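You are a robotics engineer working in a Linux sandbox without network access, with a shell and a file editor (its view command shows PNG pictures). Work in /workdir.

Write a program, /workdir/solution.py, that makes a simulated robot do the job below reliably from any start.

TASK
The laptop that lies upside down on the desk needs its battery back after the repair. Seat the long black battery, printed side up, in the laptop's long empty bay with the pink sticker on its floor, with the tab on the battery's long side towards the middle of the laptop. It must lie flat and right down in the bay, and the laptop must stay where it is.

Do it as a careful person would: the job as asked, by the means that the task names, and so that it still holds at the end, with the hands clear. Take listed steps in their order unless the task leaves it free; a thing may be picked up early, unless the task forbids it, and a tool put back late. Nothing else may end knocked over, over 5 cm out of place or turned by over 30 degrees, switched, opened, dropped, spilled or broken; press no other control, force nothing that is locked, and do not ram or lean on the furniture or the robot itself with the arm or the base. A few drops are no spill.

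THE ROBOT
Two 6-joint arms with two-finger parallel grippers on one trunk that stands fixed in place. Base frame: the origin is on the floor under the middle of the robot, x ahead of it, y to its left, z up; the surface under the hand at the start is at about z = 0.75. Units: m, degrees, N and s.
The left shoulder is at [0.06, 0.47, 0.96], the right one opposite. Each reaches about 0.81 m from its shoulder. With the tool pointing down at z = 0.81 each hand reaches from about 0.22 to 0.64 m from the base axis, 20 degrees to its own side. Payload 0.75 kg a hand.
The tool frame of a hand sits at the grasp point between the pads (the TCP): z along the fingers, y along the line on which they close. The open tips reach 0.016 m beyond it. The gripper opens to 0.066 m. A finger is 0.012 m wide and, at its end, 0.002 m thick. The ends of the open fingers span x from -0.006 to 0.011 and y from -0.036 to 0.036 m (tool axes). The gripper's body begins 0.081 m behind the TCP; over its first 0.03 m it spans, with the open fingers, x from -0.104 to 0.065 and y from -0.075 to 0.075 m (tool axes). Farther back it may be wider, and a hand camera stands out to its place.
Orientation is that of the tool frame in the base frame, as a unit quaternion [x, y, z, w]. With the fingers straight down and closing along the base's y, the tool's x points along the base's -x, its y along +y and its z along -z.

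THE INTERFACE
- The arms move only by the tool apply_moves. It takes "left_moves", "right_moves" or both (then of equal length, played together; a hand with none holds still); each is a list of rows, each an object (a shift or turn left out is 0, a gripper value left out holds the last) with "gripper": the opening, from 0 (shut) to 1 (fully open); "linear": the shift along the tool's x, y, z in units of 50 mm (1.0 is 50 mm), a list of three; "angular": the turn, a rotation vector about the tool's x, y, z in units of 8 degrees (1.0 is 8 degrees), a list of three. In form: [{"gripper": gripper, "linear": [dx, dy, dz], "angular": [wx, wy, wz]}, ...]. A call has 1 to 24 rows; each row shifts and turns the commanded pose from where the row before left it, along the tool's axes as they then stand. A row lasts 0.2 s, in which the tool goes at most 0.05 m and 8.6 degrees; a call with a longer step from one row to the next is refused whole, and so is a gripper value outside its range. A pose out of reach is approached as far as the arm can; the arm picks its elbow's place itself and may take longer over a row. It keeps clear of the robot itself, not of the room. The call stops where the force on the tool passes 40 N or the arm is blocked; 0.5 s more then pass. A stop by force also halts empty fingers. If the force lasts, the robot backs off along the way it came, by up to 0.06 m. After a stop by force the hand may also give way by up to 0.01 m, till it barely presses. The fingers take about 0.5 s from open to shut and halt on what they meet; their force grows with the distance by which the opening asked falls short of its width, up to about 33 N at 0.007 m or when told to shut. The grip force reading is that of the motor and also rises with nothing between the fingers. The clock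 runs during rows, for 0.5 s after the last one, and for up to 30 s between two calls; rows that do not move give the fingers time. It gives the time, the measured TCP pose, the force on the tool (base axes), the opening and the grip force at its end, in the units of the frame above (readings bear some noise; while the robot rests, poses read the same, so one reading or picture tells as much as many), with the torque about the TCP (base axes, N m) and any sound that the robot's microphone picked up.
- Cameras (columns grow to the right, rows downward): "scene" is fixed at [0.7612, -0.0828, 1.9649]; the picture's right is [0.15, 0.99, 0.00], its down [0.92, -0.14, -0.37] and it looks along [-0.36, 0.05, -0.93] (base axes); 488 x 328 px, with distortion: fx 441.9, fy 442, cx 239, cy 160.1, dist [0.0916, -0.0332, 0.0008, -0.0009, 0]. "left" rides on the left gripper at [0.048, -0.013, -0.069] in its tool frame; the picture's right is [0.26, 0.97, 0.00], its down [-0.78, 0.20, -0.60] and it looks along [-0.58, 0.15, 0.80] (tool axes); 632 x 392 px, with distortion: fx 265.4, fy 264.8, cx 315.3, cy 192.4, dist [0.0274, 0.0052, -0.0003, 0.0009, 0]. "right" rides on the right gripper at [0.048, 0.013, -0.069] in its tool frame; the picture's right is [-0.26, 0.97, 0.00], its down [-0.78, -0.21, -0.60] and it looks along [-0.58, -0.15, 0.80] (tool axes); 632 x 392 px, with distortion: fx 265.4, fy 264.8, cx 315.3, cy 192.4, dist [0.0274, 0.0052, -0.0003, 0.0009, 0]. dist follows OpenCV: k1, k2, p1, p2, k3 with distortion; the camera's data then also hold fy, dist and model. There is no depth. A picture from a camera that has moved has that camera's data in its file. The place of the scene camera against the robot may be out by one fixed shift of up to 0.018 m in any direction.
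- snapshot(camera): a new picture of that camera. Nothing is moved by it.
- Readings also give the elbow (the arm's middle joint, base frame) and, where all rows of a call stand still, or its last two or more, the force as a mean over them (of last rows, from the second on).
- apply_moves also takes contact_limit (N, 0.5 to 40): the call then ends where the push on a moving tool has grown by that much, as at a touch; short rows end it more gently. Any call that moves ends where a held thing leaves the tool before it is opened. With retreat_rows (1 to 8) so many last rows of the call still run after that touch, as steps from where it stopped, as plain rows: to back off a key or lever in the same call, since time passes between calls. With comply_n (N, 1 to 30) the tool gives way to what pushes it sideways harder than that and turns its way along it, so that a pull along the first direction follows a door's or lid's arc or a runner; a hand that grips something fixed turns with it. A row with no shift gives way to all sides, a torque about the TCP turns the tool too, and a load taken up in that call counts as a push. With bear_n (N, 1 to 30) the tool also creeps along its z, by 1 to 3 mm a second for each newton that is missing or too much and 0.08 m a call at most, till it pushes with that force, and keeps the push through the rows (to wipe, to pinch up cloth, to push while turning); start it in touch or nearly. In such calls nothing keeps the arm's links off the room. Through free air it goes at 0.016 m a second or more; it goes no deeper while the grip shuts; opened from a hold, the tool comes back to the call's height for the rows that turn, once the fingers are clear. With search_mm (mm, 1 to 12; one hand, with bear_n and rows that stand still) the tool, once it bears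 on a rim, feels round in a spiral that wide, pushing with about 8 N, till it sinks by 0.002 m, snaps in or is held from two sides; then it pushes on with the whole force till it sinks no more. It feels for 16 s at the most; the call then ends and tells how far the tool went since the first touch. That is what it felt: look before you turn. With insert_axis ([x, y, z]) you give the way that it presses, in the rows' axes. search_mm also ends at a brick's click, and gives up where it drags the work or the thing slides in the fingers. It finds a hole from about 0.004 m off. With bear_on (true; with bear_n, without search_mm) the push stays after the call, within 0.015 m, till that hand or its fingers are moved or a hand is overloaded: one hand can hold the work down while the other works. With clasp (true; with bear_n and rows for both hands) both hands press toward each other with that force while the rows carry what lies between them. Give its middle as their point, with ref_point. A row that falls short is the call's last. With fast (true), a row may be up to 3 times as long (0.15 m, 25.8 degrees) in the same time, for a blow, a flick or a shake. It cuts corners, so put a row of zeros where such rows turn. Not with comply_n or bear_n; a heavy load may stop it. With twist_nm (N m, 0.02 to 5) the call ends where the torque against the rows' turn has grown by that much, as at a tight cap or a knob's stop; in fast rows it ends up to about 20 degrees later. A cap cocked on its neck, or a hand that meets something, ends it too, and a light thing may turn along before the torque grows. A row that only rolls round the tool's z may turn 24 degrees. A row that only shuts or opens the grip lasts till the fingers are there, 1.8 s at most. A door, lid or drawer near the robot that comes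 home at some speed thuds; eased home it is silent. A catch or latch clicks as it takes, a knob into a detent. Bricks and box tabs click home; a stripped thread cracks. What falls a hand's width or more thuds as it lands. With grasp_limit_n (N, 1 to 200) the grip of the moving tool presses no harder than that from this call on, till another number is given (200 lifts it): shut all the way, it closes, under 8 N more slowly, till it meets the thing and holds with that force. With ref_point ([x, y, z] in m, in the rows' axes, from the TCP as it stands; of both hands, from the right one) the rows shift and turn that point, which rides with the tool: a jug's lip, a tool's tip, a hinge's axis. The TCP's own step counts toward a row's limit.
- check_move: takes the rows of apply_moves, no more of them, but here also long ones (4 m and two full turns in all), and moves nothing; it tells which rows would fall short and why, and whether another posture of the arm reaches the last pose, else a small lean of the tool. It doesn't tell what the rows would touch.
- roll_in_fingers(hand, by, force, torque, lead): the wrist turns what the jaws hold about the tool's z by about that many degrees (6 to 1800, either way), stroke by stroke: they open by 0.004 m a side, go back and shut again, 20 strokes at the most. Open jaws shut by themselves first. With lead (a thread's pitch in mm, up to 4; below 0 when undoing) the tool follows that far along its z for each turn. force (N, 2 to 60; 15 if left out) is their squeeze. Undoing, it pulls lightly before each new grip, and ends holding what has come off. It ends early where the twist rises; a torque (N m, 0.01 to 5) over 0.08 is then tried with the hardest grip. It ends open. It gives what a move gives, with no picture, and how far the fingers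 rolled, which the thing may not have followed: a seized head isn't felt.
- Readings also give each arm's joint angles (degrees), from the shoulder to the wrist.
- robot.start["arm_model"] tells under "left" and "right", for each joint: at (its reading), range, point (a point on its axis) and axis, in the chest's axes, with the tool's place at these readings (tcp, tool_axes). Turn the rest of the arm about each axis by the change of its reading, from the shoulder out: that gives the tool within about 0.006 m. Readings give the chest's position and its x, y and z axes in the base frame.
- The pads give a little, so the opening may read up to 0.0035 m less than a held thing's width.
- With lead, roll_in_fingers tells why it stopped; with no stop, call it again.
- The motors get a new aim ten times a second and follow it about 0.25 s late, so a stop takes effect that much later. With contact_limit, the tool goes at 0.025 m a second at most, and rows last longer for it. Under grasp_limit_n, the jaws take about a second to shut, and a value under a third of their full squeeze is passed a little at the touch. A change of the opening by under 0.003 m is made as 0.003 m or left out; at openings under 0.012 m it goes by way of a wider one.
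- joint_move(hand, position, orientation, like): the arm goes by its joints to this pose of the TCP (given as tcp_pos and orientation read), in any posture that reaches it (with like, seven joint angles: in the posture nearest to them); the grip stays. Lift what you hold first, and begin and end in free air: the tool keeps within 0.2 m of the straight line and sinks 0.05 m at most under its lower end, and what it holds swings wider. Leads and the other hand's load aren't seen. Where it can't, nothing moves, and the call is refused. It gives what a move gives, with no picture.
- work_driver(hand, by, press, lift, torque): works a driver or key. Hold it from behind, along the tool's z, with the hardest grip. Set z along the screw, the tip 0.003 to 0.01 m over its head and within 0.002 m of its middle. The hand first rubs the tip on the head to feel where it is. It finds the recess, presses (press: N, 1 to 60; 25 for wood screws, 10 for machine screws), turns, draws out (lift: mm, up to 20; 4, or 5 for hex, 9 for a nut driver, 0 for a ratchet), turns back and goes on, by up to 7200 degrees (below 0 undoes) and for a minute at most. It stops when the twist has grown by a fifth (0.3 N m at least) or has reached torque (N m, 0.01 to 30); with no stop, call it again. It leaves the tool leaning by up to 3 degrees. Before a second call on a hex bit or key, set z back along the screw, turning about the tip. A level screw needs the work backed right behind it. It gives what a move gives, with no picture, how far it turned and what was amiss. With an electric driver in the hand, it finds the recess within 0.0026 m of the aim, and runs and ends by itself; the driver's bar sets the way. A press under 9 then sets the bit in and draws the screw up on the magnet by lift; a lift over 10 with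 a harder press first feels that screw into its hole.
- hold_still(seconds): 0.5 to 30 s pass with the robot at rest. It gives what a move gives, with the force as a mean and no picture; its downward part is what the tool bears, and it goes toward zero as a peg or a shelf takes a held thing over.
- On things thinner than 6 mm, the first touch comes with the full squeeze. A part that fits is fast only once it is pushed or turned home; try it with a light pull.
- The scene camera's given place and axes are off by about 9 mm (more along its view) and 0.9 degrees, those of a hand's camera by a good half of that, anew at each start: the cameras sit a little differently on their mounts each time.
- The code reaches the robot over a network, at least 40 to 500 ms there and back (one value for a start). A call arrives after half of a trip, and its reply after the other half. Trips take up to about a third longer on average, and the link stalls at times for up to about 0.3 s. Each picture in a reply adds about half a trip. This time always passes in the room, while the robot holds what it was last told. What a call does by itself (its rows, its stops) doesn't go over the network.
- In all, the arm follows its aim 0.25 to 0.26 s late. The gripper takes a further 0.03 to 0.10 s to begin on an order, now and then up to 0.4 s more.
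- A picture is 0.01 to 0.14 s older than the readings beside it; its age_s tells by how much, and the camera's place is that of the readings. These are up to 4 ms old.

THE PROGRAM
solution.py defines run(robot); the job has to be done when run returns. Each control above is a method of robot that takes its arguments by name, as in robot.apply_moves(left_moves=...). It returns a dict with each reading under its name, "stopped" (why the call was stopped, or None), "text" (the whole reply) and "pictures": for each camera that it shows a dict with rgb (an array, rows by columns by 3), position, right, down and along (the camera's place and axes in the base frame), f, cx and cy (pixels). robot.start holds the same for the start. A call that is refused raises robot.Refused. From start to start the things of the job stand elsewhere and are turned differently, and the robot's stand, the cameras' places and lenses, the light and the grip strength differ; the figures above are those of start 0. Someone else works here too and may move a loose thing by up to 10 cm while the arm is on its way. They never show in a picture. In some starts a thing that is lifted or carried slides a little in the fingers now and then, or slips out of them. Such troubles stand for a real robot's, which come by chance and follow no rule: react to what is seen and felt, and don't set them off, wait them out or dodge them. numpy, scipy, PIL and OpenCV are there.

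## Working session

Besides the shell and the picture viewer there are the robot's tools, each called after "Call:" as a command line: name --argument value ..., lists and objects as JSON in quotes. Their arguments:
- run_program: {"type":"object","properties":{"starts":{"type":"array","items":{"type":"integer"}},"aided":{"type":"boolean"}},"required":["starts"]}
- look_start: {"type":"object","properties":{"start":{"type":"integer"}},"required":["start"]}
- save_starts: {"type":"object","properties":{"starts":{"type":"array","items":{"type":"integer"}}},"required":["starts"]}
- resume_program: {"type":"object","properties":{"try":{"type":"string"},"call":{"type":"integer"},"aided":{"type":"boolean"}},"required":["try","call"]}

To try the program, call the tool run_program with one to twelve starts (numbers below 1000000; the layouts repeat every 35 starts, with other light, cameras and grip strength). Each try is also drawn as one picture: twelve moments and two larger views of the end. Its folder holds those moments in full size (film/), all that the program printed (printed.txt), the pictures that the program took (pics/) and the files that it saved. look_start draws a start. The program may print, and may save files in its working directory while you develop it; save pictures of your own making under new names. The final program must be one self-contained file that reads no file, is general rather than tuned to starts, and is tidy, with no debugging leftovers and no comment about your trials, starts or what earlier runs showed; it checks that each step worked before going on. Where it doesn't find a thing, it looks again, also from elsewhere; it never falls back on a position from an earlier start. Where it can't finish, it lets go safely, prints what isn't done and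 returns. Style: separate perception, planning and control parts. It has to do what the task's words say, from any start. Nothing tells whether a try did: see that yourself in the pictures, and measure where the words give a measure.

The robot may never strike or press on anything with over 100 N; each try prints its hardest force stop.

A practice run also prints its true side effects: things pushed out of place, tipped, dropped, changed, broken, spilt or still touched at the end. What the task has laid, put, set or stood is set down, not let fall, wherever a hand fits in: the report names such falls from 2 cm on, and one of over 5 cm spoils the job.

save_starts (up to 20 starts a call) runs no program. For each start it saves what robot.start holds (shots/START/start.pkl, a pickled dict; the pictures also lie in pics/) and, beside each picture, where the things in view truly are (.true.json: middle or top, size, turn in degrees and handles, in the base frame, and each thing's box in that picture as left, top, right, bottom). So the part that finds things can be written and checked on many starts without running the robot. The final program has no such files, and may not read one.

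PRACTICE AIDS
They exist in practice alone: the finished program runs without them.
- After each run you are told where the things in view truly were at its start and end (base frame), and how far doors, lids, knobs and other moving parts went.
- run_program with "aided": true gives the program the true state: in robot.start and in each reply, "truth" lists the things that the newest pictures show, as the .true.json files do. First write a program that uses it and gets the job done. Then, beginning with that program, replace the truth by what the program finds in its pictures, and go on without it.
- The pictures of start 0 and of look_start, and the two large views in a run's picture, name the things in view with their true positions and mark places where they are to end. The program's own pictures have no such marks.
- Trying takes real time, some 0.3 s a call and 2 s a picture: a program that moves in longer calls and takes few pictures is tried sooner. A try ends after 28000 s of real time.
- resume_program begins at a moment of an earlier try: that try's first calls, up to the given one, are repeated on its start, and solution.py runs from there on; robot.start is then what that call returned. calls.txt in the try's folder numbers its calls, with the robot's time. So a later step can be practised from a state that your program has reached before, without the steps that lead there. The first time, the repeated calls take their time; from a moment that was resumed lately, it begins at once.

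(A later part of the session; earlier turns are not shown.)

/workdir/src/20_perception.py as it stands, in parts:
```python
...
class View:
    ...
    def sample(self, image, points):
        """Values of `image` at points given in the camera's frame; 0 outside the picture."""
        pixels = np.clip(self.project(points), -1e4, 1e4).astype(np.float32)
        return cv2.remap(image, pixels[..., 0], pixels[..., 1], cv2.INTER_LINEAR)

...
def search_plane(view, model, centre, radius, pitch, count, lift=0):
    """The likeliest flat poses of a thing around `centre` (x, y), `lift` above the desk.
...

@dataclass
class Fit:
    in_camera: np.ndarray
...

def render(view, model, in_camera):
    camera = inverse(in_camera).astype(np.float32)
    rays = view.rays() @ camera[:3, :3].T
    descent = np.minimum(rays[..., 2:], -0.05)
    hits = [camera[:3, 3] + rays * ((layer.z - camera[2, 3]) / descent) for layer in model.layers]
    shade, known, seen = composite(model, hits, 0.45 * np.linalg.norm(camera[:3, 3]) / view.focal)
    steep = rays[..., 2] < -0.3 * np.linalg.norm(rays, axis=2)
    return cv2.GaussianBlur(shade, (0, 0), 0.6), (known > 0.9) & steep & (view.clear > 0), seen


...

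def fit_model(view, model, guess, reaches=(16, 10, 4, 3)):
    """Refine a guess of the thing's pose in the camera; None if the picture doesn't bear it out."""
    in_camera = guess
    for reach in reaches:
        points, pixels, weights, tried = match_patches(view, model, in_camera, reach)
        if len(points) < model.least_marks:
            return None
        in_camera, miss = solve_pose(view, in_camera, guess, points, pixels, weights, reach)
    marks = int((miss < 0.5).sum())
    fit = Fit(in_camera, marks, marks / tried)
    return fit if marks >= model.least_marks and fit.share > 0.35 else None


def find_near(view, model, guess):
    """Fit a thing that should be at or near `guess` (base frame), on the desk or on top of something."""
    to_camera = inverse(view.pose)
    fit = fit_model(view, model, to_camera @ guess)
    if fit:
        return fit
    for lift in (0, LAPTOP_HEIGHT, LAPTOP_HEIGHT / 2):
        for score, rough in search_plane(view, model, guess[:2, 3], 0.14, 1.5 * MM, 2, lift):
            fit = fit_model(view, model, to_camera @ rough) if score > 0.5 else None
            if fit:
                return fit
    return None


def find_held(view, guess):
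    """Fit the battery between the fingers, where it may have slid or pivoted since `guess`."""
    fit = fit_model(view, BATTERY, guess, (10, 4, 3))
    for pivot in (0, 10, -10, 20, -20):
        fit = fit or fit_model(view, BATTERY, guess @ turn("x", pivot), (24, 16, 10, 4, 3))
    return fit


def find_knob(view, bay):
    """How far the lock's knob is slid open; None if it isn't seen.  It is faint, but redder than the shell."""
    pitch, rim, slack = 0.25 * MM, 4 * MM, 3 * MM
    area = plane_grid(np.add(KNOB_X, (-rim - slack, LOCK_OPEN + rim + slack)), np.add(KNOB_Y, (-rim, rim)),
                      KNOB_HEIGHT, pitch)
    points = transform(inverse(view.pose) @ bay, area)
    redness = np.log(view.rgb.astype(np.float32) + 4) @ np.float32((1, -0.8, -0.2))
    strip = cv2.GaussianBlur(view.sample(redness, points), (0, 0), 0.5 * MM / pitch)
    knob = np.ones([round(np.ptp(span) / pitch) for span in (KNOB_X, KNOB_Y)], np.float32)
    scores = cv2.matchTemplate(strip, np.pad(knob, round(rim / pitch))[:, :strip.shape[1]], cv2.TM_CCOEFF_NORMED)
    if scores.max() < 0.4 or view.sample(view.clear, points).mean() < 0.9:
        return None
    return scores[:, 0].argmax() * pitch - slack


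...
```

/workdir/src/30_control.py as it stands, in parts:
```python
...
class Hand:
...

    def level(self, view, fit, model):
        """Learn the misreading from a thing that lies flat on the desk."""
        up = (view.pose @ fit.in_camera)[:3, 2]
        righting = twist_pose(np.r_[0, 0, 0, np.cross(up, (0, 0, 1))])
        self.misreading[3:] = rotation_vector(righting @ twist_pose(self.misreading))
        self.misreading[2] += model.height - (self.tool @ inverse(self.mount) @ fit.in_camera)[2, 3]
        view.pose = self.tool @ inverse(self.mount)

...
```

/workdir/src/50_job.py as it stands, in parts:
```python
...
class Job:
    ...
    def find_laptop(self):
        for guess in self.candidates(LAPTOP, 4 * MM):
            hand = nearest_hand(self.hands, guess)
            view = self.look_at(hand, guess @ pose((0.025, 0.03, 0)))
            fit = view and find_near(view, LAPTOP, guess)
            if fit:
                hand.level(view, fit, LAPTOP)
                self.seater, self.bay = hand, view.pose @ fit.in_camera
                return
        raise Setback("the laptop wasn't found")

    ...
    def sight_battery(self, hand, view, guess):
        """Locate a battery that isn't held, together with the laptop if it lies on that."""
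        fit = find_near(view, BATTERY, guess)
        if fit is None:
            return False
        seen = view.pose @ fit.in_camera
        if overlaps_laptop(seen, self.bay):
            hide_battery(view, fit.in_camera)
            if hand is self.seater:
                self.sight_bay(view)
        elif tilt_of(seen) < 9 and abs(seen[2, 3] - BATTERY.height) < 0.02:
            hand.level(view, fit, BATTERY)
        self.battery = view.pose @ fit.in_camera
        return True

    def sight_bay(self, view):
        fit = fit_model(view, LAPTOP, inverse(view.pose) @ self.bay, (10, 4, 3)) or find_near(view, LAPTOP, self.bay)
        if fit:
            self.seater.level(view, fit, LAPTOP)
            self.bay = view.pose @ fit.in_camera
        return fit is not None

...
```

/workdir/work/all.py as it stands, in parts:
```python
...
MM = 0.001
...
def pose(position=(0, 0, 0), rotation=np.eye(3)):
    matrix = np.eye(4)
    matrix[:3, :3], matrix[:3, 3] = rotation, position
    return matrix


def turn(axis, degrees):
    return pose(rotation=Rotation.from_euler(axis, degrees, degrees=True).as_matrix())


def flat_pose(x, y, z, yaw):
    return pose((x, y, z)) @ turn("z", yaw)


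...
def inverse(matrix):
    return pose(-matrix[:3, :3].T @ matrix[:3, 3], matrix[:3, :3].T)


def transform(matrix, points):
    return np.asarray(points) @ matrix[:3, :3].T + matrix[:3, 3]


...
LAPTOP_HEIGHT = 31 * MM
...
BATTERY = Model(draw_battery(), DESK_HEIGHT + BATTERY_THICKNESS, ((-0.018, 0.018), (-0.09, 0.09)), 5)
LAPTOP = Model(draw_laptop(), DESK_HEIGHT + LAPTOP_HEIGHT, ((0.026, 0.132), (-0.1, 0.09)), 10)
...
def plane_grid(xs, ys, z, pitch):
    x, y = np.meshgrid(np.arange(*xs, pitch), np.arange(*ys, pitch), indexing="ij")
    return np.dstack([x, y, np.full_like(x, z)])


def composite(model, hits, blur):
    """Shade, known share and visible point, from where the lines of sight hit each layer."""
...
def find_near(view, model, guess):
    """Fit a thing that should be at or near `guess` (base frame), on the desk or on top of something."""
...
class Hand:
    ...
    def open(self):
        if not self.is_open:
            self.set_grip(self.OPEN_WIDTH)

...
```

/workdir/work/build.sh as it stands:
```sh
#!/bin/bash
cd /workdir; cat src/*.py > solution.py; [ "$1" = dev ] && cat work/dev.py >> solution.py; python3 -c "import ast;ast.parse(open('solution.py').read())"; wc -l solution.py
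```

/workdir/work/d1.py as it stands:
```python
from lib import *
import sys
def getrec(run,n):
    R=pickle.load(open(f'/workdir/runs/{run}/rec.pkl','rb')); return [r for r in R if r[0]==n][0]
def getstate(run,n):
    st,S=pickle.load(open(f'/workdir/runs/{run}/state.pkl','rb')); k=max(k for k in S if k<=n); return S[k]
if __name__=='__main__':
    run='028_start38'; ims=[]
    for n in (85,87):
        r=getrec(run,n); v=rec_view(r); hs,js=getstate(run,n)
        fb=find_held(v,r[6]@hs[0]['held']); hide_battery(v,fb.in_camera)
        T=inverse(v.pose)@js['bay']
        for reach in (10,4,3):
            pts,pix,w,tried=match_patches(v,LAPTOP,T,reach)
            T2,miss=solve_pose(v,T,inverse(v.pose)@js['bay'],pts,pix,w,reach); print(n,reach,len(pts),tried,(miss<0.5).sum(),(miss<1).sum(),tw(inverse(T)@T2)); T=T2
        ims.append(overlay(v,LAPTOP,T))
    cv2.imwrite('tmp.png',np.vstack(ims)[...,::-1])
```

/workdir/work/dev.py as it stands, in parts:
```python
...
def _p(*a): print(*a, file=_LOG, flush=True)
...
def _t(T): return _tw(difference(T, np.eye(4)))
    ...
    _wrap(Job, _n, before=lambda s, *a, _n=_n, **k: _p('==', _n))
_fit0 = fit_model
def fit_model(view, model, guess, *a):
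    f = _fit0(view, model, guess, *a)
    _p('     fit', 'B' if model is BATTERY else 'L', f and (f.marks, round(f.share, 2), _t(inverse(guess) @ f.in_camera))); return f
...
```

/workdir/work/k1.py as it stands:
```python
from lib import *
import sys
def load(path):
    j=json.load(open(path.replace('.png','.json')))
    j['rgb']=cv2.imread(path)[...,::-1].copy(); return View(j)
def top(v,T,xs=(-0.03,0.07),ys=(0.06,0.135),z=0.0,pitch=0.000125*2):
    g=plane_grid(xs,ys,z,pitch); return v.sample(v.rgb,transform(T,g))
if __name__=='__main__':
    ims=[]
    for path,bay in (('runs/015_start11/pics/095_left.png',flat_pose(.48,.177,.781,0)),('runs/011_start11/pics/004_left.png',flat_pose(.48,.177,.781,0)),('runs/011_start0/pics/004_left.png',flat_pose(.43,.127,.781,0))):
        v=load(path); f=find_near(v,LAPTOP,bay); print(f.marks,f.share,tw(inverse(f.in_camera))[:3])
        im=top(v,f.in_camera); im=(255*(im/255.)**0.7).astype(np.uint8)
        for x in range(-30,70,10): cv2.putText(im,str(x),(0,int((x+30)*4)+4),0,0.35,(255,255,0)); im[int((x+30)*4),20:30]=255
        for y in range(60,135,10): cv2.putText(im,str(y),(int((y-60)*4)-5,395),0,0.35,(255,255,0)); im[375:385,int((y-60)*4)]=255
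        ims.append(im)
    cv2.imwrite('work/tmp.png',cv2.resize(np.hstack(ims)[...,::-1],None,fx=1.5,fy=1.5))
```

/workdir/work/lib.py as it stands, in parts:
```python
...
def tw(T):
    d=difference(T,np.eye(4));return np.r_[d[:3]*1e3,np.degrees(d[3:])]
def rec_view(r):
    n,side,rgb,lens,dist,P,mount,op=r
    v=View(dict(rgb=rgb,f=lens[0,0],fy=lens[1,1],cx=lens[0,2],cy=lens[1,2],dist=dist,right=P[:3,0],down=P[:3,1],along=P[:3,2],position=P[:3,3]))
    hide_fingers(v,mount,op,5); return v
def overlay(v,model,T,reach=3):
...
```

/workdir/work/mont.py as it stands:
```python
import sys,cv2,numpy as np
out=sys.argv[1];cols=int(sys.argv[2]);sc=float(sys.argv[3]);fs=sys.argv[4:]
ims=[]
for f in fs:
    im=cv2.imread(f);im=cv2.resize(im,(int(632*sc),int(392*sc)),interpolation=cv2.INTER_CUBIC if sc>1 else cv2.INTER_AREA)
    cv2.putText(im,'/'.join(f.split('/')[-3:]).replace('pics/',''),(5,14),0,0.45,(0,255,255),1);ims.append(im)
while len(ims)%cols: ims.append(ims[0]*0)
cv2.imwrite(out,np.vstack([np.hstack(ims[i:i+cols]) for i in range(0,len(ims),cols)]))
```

View /workdir/work/tmp.png

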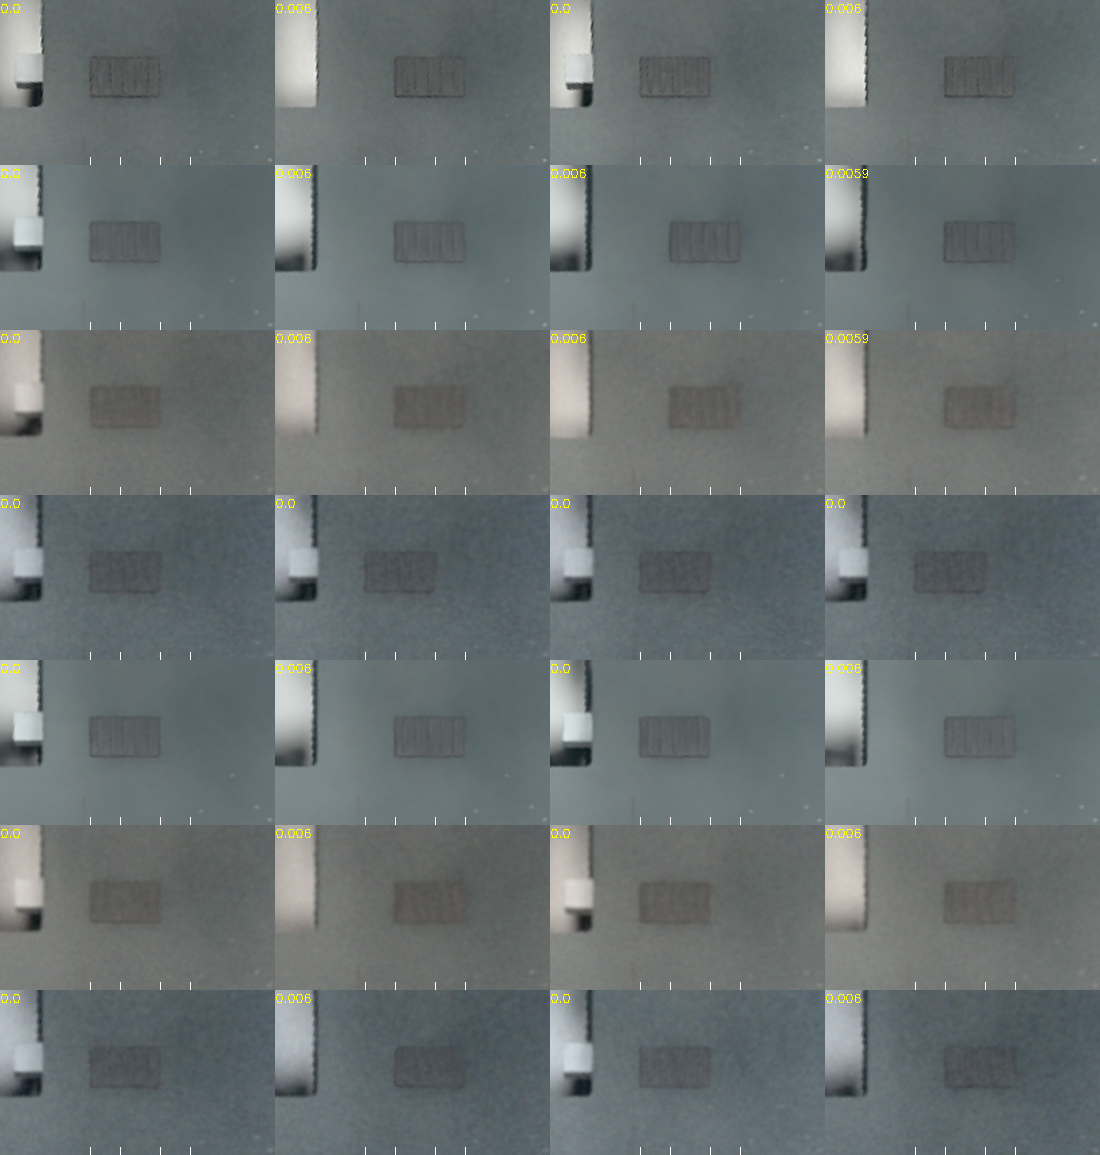

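```bash
cd /workdir/work; sed -i 's/for k in S if k<=n/for k in S if k!="spot" and k<=n/' d1.py; python3 d1.py && echo ok
```

```text
85 10 26 59 10 18 [ 1.35  1.81 -3.13 -0.05 -1.14  0.02]
85 4 43 81 32 40 [ 0.04  0.1   0.73 -0.91  0.54  0.03]
85 3 44 81 34 42 [ 0.13 -0.03  0.43 -0.44  0.31  0.07]
87 10 34 66 19 26 [ 1.39  0.27  0.92 -0.95  0.66 -0.73]
87 4 29 73 18 27 [-0.12  0.2   1.3  -0.45  0.92 -0.13]
87 3 27 74 19 27 [ 0.04  0.31  0.15 -0.21  0.19 -0.27]
ok
```

View /workdir/work/tmp.png

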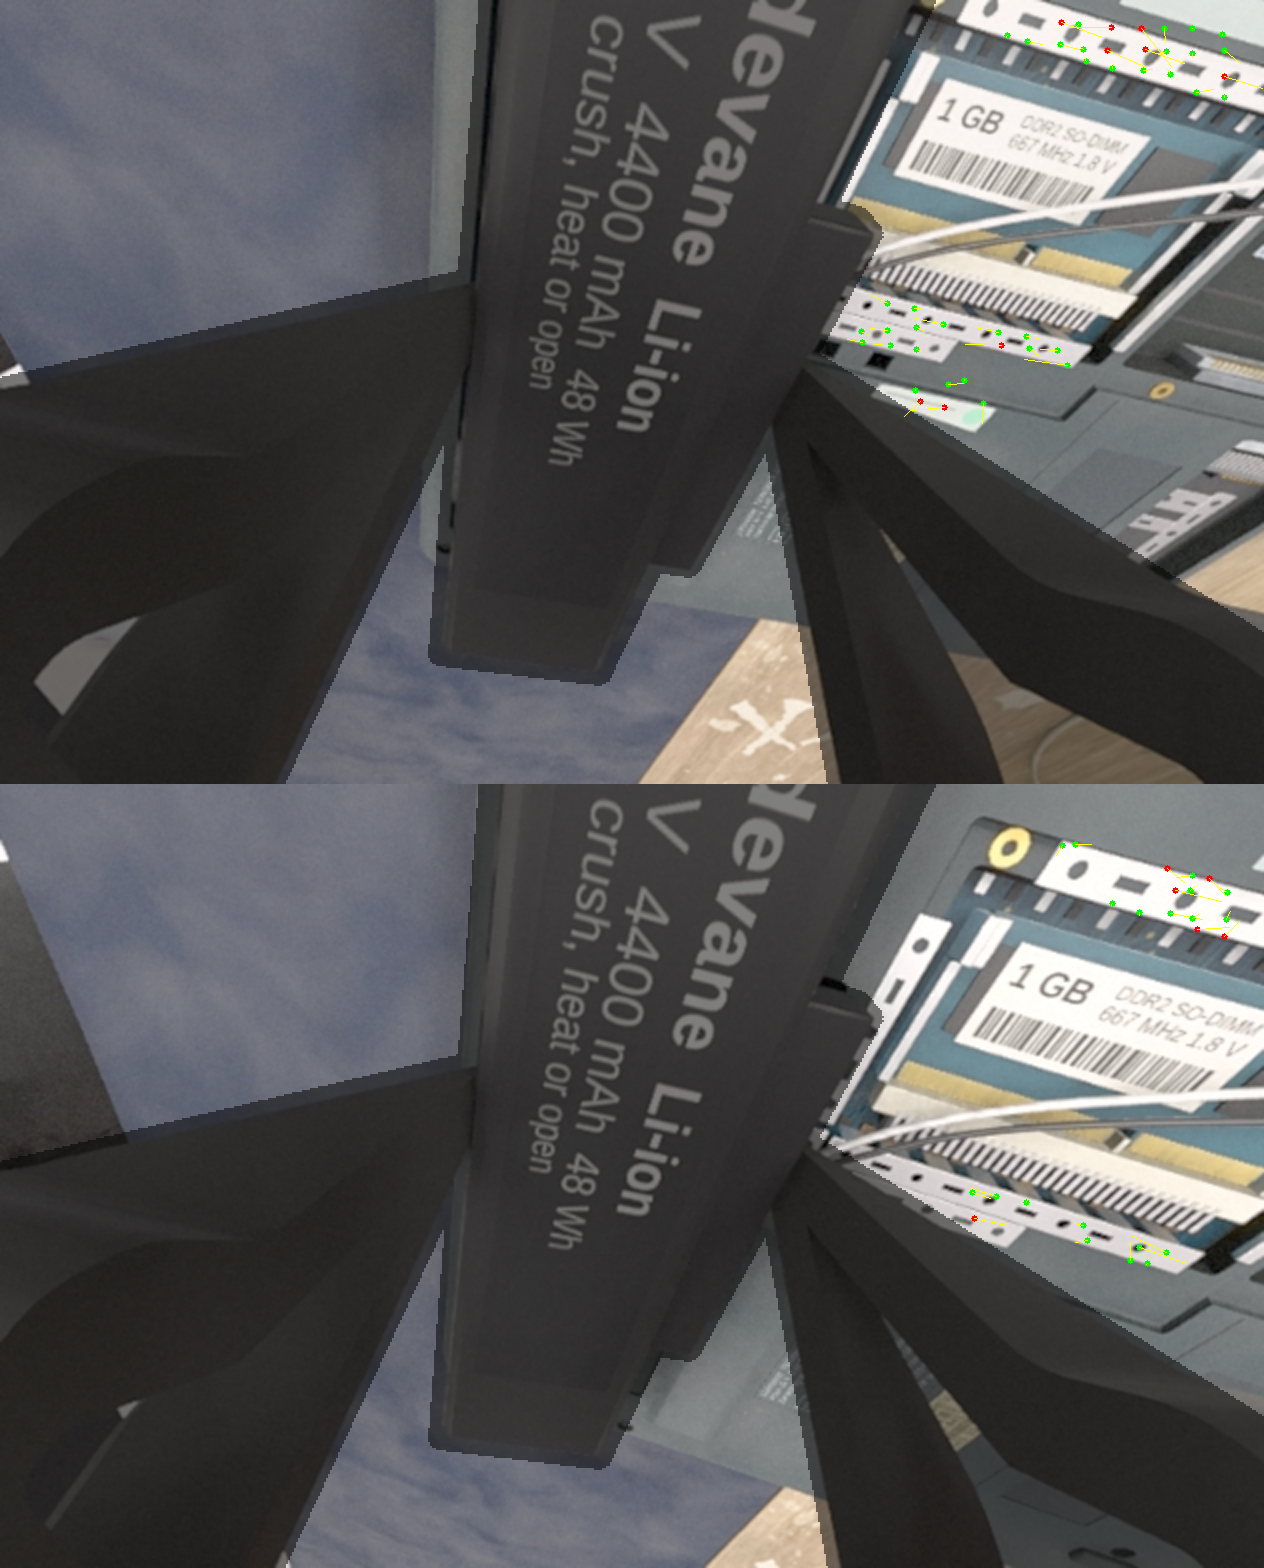

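```bash
cd /workdir/work; cat > d2.py <<'E'
from d1 import *
from k1 import top
ims=[]
xs,ys=(0.02,0.14),(-0.05,0.09)
for run in ('028_start35','028_start36','028_start37','028_start38'):
    R=pickle.load(open(f'/workdir/runs/{run}/rec.pkl','rb')); r=R[0]; v=rec_view(r); hs,js=getstate(run,r[0]+1)
    f=find_near(v,LAPTOP,js['bay']); print(run,f.marks,f.share)
    im=top(v,f.in_camera,xs,ys,z=-0.0016,pitch=0.0003); ims.append((255*(im/255.)**0.8).astype(np.uint8))
g=plane_grid(xs,ys,0,0.0003); sh,kn,_=composite(LAPTOP,[g]*3,0.0003); m=np.dstack([sh,sh*(0.5+0.5*kn),sh]); ims.append((255*m).astype(np.uint8))
r=getrec('028_start38',85); v=rec_view(r); hs,js=getstate('028_start38',86)
ims.append(top(v,inverse(v.pose)@js['bay'],xs,ys,z=-0.0016,pitch=0.0003))
cv2.imwrite('tmp.png',np.vstack([np.hstack(ims[:3]),np.hstack(ims[3:])])[...,::-1])
E
python3 d2.py; for s in 35 36 37 38; do echo $s $(grep -B4 ENTRY ../runs/028_start$s/dev.txt | grep "fit L" | sed 's/, array.*//; s/ *fit L (//' | head -8 | tr '\n' ';'); done
```

```text
028_start35 106 0.7737226277372263
028_start36 110 0.7801418439716312
028_start37 110 0.8208955223880597
028_start38 119 0.815068493150685
35 75, 0.84;80, 0.84;71, 0.8;70, 0.78;70, 0.78;67, 0.8;
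36 69, 0.88;57, 0.77;61, 0.76;61, 0.75;60, 0.72;61, 0.71;62, 0.78;60, 0.76;
37 50, 0.88;47, 0.75;43, 0.72;49, 0.77;49, 0.79;49, 0.77;55, 0.89;
38 34, 0.42; fit L None; fit L None;
```

View /workdir/work/tmp.png

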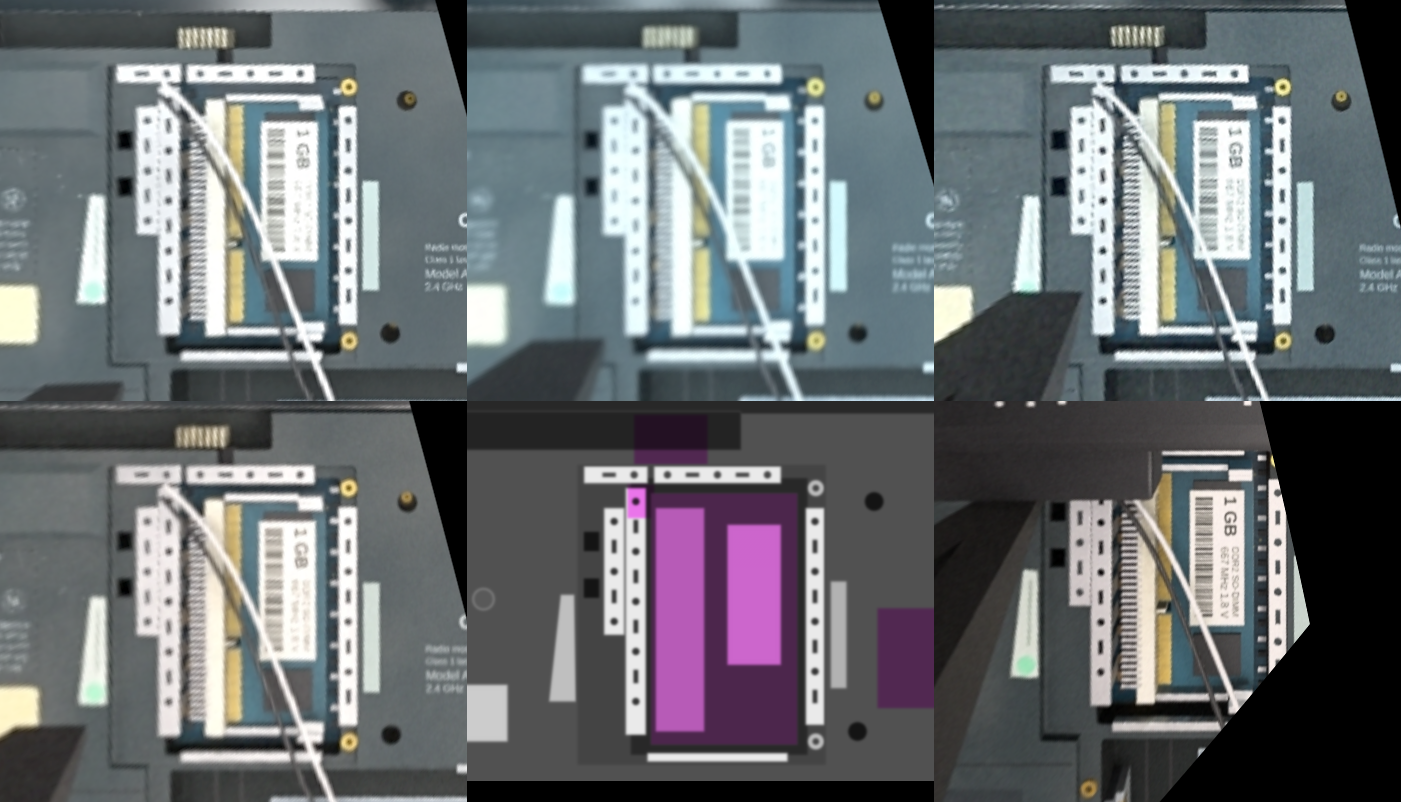

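```bash
cd /workdir; for m in B L; do echo $m; cat runs/01[17]_*/dev.txt runs/02[4-9]_*/dev.txt | grep "fit $m (" | sed 's/, array.*//; s/.*, //' | sort -n | awk '{h[int($1*20)]++} END{for(i=6;i<=20;i++) printf "%.2f:%d ", i/20, h[i]; print ""}'; done; grep "fit B\|bat " runs/028_start38/dev.txt | tail -48 | cut -c1-110 | grep -v "fit B None" 
```

```text
B
0.30:0 0.35:4 0.40:1 0.45:0 0.50:0 0.55:0 0.60:0 0.65:0 0.70:0 0.75:0 0.80:11 0.85:54 0.90:72 0.95:121 1.00:69 
L
0.30:0 0.35:0 0.40:1 0.45:0 0.50:0 0.55:0 0.60:0 0.65:1 0.70:38 0.75:95 0.80:38 0.85:26 0.90:2 0.95:0 1.00:0 
 #211 bat False misread [-13.    1.5  -1.6] mount [-0.3  5.4  2.7]
     fit B (16, 0.39, array([  0.6,  -3.5, -15.6,  -0.7,   0.4,  -0.7]))
 #215 bat True [308.6  65.5 768. ] 7.3 0.0 misread [-12.9   2.2  -1.9] mount [-0.3  5.4  2.7]
 #217 bat False misread [-12.9   2.2  -1.9] mount [-0.3  5.4  2.7]
 #220 bat False misread [-12.9   2.2  -1.9] mount [-0.3  5.4  2.7]
 #224 bat False misread [-12.9   2.2  -1.9] mount [-0.   5.4  2.4]
 #226 bat False misread [-12.9   2.2  -1.9] mount [-0.   5.4  2.4]
 #231 bat False misread [-12.9   2.2  -1.9] mount [-0.   5.4  2.4]
 #245 bat False misread [-12.9   2.2  -1.9] mount [-0.   5.4  2.7]
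```

```bash
cd /workdir; python3 work/mont.py work/tmp.png 2 1 $(ls runs/028_start38/pics/*_left.png | awk -F/ '{split($NF,a,"_"); if (a[1]+0>=125 && a[1]+0<=132) print}'); ls runs/028_start38/pics | grep png | tail -50 | tr '\n' ' '
```

```text
162_scene.png 164_left.png 166_left.png 169_left.png 172_right.png 176_left.png 179_right.png 182_left.png 185_left.png 188_right.png 192_left.png 195_right.png 198_scene.png 200_left.png 202_left.png 206_left.png 208_left.png 211_right.png 215_left.png 218_right.png 221_left.png 224_left.png 227_right.png 230_left.png 234_right.png 236_scene.png 238_left.png 240_left.png 243_left.png 245_left.png 248_left.png 251_scene.png 253_left.png 255_left.png 258_left.png 260_scene.png 262_left.png 264_left.png 267_left.png 270_left.png 273_right.png 276_left.png 279_right.png 283_left.png 285_left.png 288_right.png 291_left.png 295_right.png 299_left.png 310_left.png 
```

```bash
cd /workdir; python3 - <<'E'
def sub(path, old, new):
    s=open(path).read(); assert s.count(old)==1,(path,old,s.count(old)); open(path,'w').write(s.replace(old,new))
p='src/20_perception.py'
s=open(p).read()
a=s.index('def fit_model('); b=s.index('def find_held(')
s=s[:a]+'''def fit_model(view, model, guess, reaches=(16, 10, 4, 3)):
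    """Refine a guess of the thing's pose in the camera; None if the picture doesn't bear it out."""
    in_camera = guess
    for reach in reaches:
        points, pixels, weights, tried = match_patches(view, model, in_camera, reach)
        if len(points) < model.least_marks:
            return None
        in_camera, miss = solve_pose(view, in_camera, guess, points, pixels, weights, reach)
    return in_camera if (miss < 0.5).sum() >= max(model.least_marks, 0.58 * tried) else None


def first_fit(view, model, guesses, **options):
    fits = (fit_model(view, model, guess, **options) for guess in guesses)
    return next((fit for fit in fits if fit is not None), None)


def recentre(view, model, in_camera, radius=0.02):
    """The pose, slid in its plane to where the drawing as a whole matches; patches alone confuse rows of holes."""
    wider = plane_grid(*(np.add(span, (-radius, radius)) for span in model.window), 0, MM)
    drawing = composite(model, [wider] * len(model.layers), 0.7 * MM)[0].copy()
    points = transform(in_camera, plane_grid(*model.window, 0, MM))
    clear = view.sample(view.clear, points)
    soft = cv2.GaussianBlur(view.grey, (0, 0), 0.7 * MM * view.focal / np.linalg.norm(in_camera[:3, 3]))
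    scores = np.nan_to_num(cv2.matchTemplate(drawing, view.sample(soft, points), cv2.TM_CCOEFF_NORMED, mask=clear))
    row, column = np.unravel_index(scores.argmax(), scores.shape)
    return in_camera @ pose((radius - row * MM, radius - column * MM, 0))


def find_bay(view, guess):
    """The bay's pose in the camera, if it is at or near `guess` (base frame); else None."""
    def guesses():
        yield recentre(view, LAPTOP, to_camera @ guess)
        yield to_camera @ guess
        yield from (to_camera @ rough for score, rough in search_plane(view, LAPTOP, guess[:2, 3], 0.14, 2 * MM, 2)
                    if score > 0.5)

    to_camera = inverse(view.pose)
    return first_fit(view, LAPTOP, guesses())


def find_loose(view, guess):
    """The battery's pose in the camera, if it is at or near `guess`, flat or leaning on something; else None."""
    def guesses():
        yield guess
        found = [each for lift in (0, LAPTOP_HEIGHT / 2, LAPTOP_HEIGHT)
                 for each in search_plane(view, BATTERY, guess[:2, 3], 0.14, 1.5 * MM, 1, lift)]
        roughs = [rough for score, rough in sorted(found, key=lambda each: -each[0]) if score > 0.45]
        for roll, pitch in LEANS:
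            yield from (rough @ turn("x", pitch) @ turn("y", roll) for rough in roughs)

    return first_fit(view, BATTERY, (inverse(view.pose) @ each for each in guesses()))


'''+s[b:]
a=s.index('def find_held('); b=s.index('def find_knob(')
s=s[:a]+'''def find_held(view, guess):
    """The battery's pose in the camera, between the fingers, where it may have slid or pivoted since `guess`."""
    fit = fit_model(view, BATTERY, guess, (10, 4, 3))
    if fit is None:
        pivoted = (guess @ turn("x", pivot) for pivot in (0, 10, -10, 20, -20))
        fit = first_fit(view, BATTERY, pivoted, reaches=(24, 16, 10, 4, 3))
    return fit


'''+s[b:]
a=s.index('@dataclass\nclass Fit:'); b=s.index('def render(')
s=s[:a]+'''LEANS = ((0, 0), (-20, 0), (20, 0), (0, 12), (0, -12), (-38, 0), (38, 0),       # roll and pitch, in degrees
         (-15, 15), (-15, -15), (15, 15), (15, -15))


'''+s[b:]
open(p,'w').write(s)
sub('src/30_control.py','''    def level(self, view, fit, model):
        """Learn the misreading from a thing that lies flat on the desk."""
        up = (view.pose @ fit.in_camera)[:3, 2]''','''    def level(self, view, in_camera, model):
        """Learn the misreading from a thing that lies flat on the desk."""
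        up = (view.pose @ in_camera)[:3, 2]''')
sub('src/30_control.py','inverse(self.mount) @ fit.in_camera)[2, 3]','inverse(self.mount) @ in_camera)[2, 3]')
s=open('src/50_job.py').read()
s=s.replace('fit.in_camera','fit')
s=s.replace('''            fit = view and find_near(view, LAPTOP, guess)
            if fit:
''','''            fit = view and find_bay(view, guess)
            if fit is not None:
''').replace('find_near(view, BATTERY, guess)','find_loose(view, guess)').replace('''        fit = fit_model(view, LAPTOP, inverse(view.pose) @ self.bay, (10, 4, 3)) or find_near(view, LAPTOP, self.bay)
        if fit:
''','''        fit = find_bay(view, self.bay)
        if fit is not None:
''')
open('src/50_job.py','w').write(s)
s=open('work/dev.py').read()
a=s.index('_fit0 = fit_model'); b=s.index('_bare0')
s=s[:a]+'''_fit0 = fit_model; _mp0 = match_patches; _sp0 = solve_pose; _last = [0, 0]
def match_patches(*a):
    o = _mp0(*a); _last[1] = o[3]; return o
def solve_pose(*a):
    o = _sp0(*a); _last[0] = int((o[1] < 0.5).sum()); return o
def fit_model(view, model, guess, *a, **k):
    _last[0] = 0; f = _fit0(view, model, guess, *a, **k)
    _p('     fit', 'B' if model is BATTERY else 'L', _last[0], round(_last[0] / max(_last[1], 1), 2), None if f is None else _t(inverse(guess) @ f)); return f
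'''+s[b:]
open('work/dev.py','w').write(s)
E
cat > work/d3.py <<'E'
from d1 import *
import lib
run='028_start38'
R=pickle.load(open(f'/workdir/runs/{run}/rec.pkl','rb'))
cnt=[0]; f0=lib.fit_model
def fm(*a,**k): cnt[0]+=1; return f0(*a,**k)
lib.fit_model=fm
g=flat_pose(.3076,.0609,.768,7)
for r in R:
    if r[0]<125 or r[0]>235: continue
    v=rec_view(r); cnt[0]=0; t=time.time(); f=find_loose(v,g)
    print(r[0],r[1],tw(inverse(v.pose)@g)[:3],None if f is None else tw(v.pose@f),cnt[0],round(time.time()-t,1))
E
cd work; python3 d3.py
```

```text
125 left [-50.43 -82.33 231.8 ] [311.76  61.86 773.42   1.79 -31.89   7.06] 5 1.5
127 left [ -4.84 -74.15 178.69] [306.51  63.34 762.92   1.41 -30.99   7.26] 5 1.3
129 left [ -4.6  -33.99 123.78] [308.56  63.03 764.23   0.9  -31.6    7.68] 5 1.7
132 left [ -2.02 -66.29 176.36] [307.62  61.99 764.52   0.59 -31.28   7.54] 5 1.5
136 left [ -3.98 -62.85 180.39] [307.71  62.27 764.89   0.85 -31.36   7.41] 5 1.5
138 left [-100.12 -143.49  243.96] [316.74  59.54 759.48  -4.72   0.79   6.6 ] 1 0.2
140 left [-10.15 -65.22 174.92] [307.51  61.63 764.88   0.68 -31.41   7.47] 5 1.4
143 right [ 218.51 -165.28  215.06] None 34 1.5
146 left [ -69.81 -255.7   150.63] None 34 1.9
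149 right [ 185.25 -278.84  125.33] None 1 0.3
152 left [-156.23 -100.35  262.83] [314.36  53.86 768.65   0.58 -31.16   6.94] 5 1.3
154 left [ -7.61 -76.61 171.68] [306.69  61.51 764.79   0.64 -31.12   7.4 ] 5 1.1
157 right [ -92.88 -317.68  100.23] None 1 0.3
160 left [  98.16 -214.5   180.05] None 34 2.0
163 right [222.05 -23.97 319.89] None 34 1.2
167 left [ -2.1  -58.59 181.23] [307.84  62.28 764.78   0.66 -31.45   7.47] 5 1.6
169 left [131.51  66.14 275.66] None 34 2.1
172 left [-108.96 -136.42  234.22] [315.61  61.06 764.95   0.37 -31.33   7.33] 5 1.3
174 left [-14.02 -71.22 175.95] [307.52  61.15 764.6    0.65 -31.46   7.43] 5 1.2
177 right [ 223.97 -166.16  214.89] None 34 1.4
180 left [ -69.6  -255.9   150.22] None 34 2.0
183 right [ 183.98 -279.7   127.22] None 1 0.3
186 left [-157.12 -100.94  259.64] [313.9   52.64 767.22  -0.2  -31.06   7.53] 5 1.3
188 left [ -7.36 -77.71 170.41] None 34 3.5
191 right [ -91.05 -318.86  101.66] None 1 0.3
194 left [  97.24 -214.63  178.69] None 34 2.0
197 right [220.52 -23.42 319.5 ] None 34 1.1
201 left [ -2.46 -58.49 180.76] [307.87  62.43 764.99   0.69 -31.25   7.49] 5 1.6
203 left [ -3.43 -31.11 126.36] [309.    64.6  763.47   1.97 -31.98   7.38] 5 1.3
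206 left [ -4.8  -63.63 177.07] [308.29  64.73 764.24   1.8  -31.61   7.23] 5 1.4
208 left [ -5.62 -31.83 125.53] [309.36  63.91 763.67   1.7  -32.26   7.46] 5 1.3
211 left [ -6.11 -65.25 177.84] [309.08  63.83 763.95   1.32 -31.9    7.31] 5 1.4
215 left [ -3.89 -62.67 179.72] [309.01  64.18 763.79   1.52 -31.82   7.31] 5 1.5
217 left [ -5.32 -33.41 125.45] [309.66  64.89 763.96   2.45 -32.51   7.23] 5 1.3
220 left [ -6.3  -64.34 177.34] [309.54  65.5  764.04   2.25 -32.1    7.09] 5 1.3
224 left [ -2.64 -60.93 180.4 ] [309.26  65.35 763.57   2.1  -32.18   7.12] 5 1.4
226 left [131.24  66.85 278.27] None 34 2.0
229 left [-108.63 -138.39  236.12] [317.41  66.79 766.27  -3.16   0.72   6.03] 4 1.2
231 left [-16.43 -66.32 178.4 ] [309.53  64.19 763.53   2.15 -32.19   7.1 ] 5 1.5
234 right [ 223.16 -168.06  214.03] None 34 1.5
```

```bash
cd /workdir/work; cat > d4.py <<'E'
from d1 import *
run='028_start38'
g=flat_pose(.3076,.0609,.768,7)
for n in (186,188,201):
    v=rec_view(getrec(run,n))
    for lift in (0,.0155,.031):
        print(n,lift,[(round(s,2),tw(p)[[0,1,5]]) for s,p in search_plane(v,BATTERY,g[:2,3],0.14,1.5*MM,3,lift)])
v=rec_view(getrec(run,188)); T=inverse(v.pose)@flat_pose(.307,.0615,.7648,7.4)@turn('y',-31.4)
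print(fit_model(v,BATTERY,T) is not None)
cv2.imwrite('tmp.png',overlay(v,BATTERY,T,10)[...,::-1])
E
python3 d4.py
```

```text
186 0 [(0.66, array([312.88,  52.05,   8.  ])), (0.52, array([432.03, 179.81, -88.  ])), (0.47, array([ 316.9 ,  138.45, -172.  ]))]
186 0.0155 [(0.59, array([314.72,  59.39,   4.  ])), (0.52, array([424.48, 181.05, -88.  ])), (0.46, array([ 320.52,  145.02, -172.  ]))]
186 0.031 [(0.53, array([321.19,  68.36,   8.  ])), (0.49, array([421.43, 182.45, -88.  ])), (0.46, array([260.56, -81.6 , 112.  ]))]
188 0 [(0.5, array([ 314.71,  110.88, -172.  ])), (0.5, array([305.48,  61.61,   8.  ])), (0.47, array([211.98,  11.63, 160.  ]))]
188 0.0155 [(0.49, array([210.55, -46.89,  24.  ])), (0.48, array([ 309.65,  118.59, -168.  ])), (0.48, array([219.37,  18.06, 164.  ]))]
188 0.031 [(0.49, array([229.1 , -27.79,   4.  ])), (0.47, array([ 295.78,  112.94, -152.  ])), (0.46, array([473.13, 146.59, 164.  ]))]
201 0 [(0.72, array([306.97,  61.82,   8.  ])), (0.52, array([ 316.2 ,  111.09, -172.  ])), (0.49, array([194.47, -27.21,   4.  ]))]
201 0.0155 [(0.59, array([305.06,  64.58,   8.  ])), (0.5, array([ 312.63,  125.73, -172.  ])), (0.47, array([ 223.37, -109.7 , -160.  ]))]
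201 0.031 [(0.51, array([304.62,  56.95,   8.  ])), (0.5, array([ 307.47,  128.86, -168.  ])), (0.48, array([ 226.78,  -99.32, -156.  ]))]
True
```

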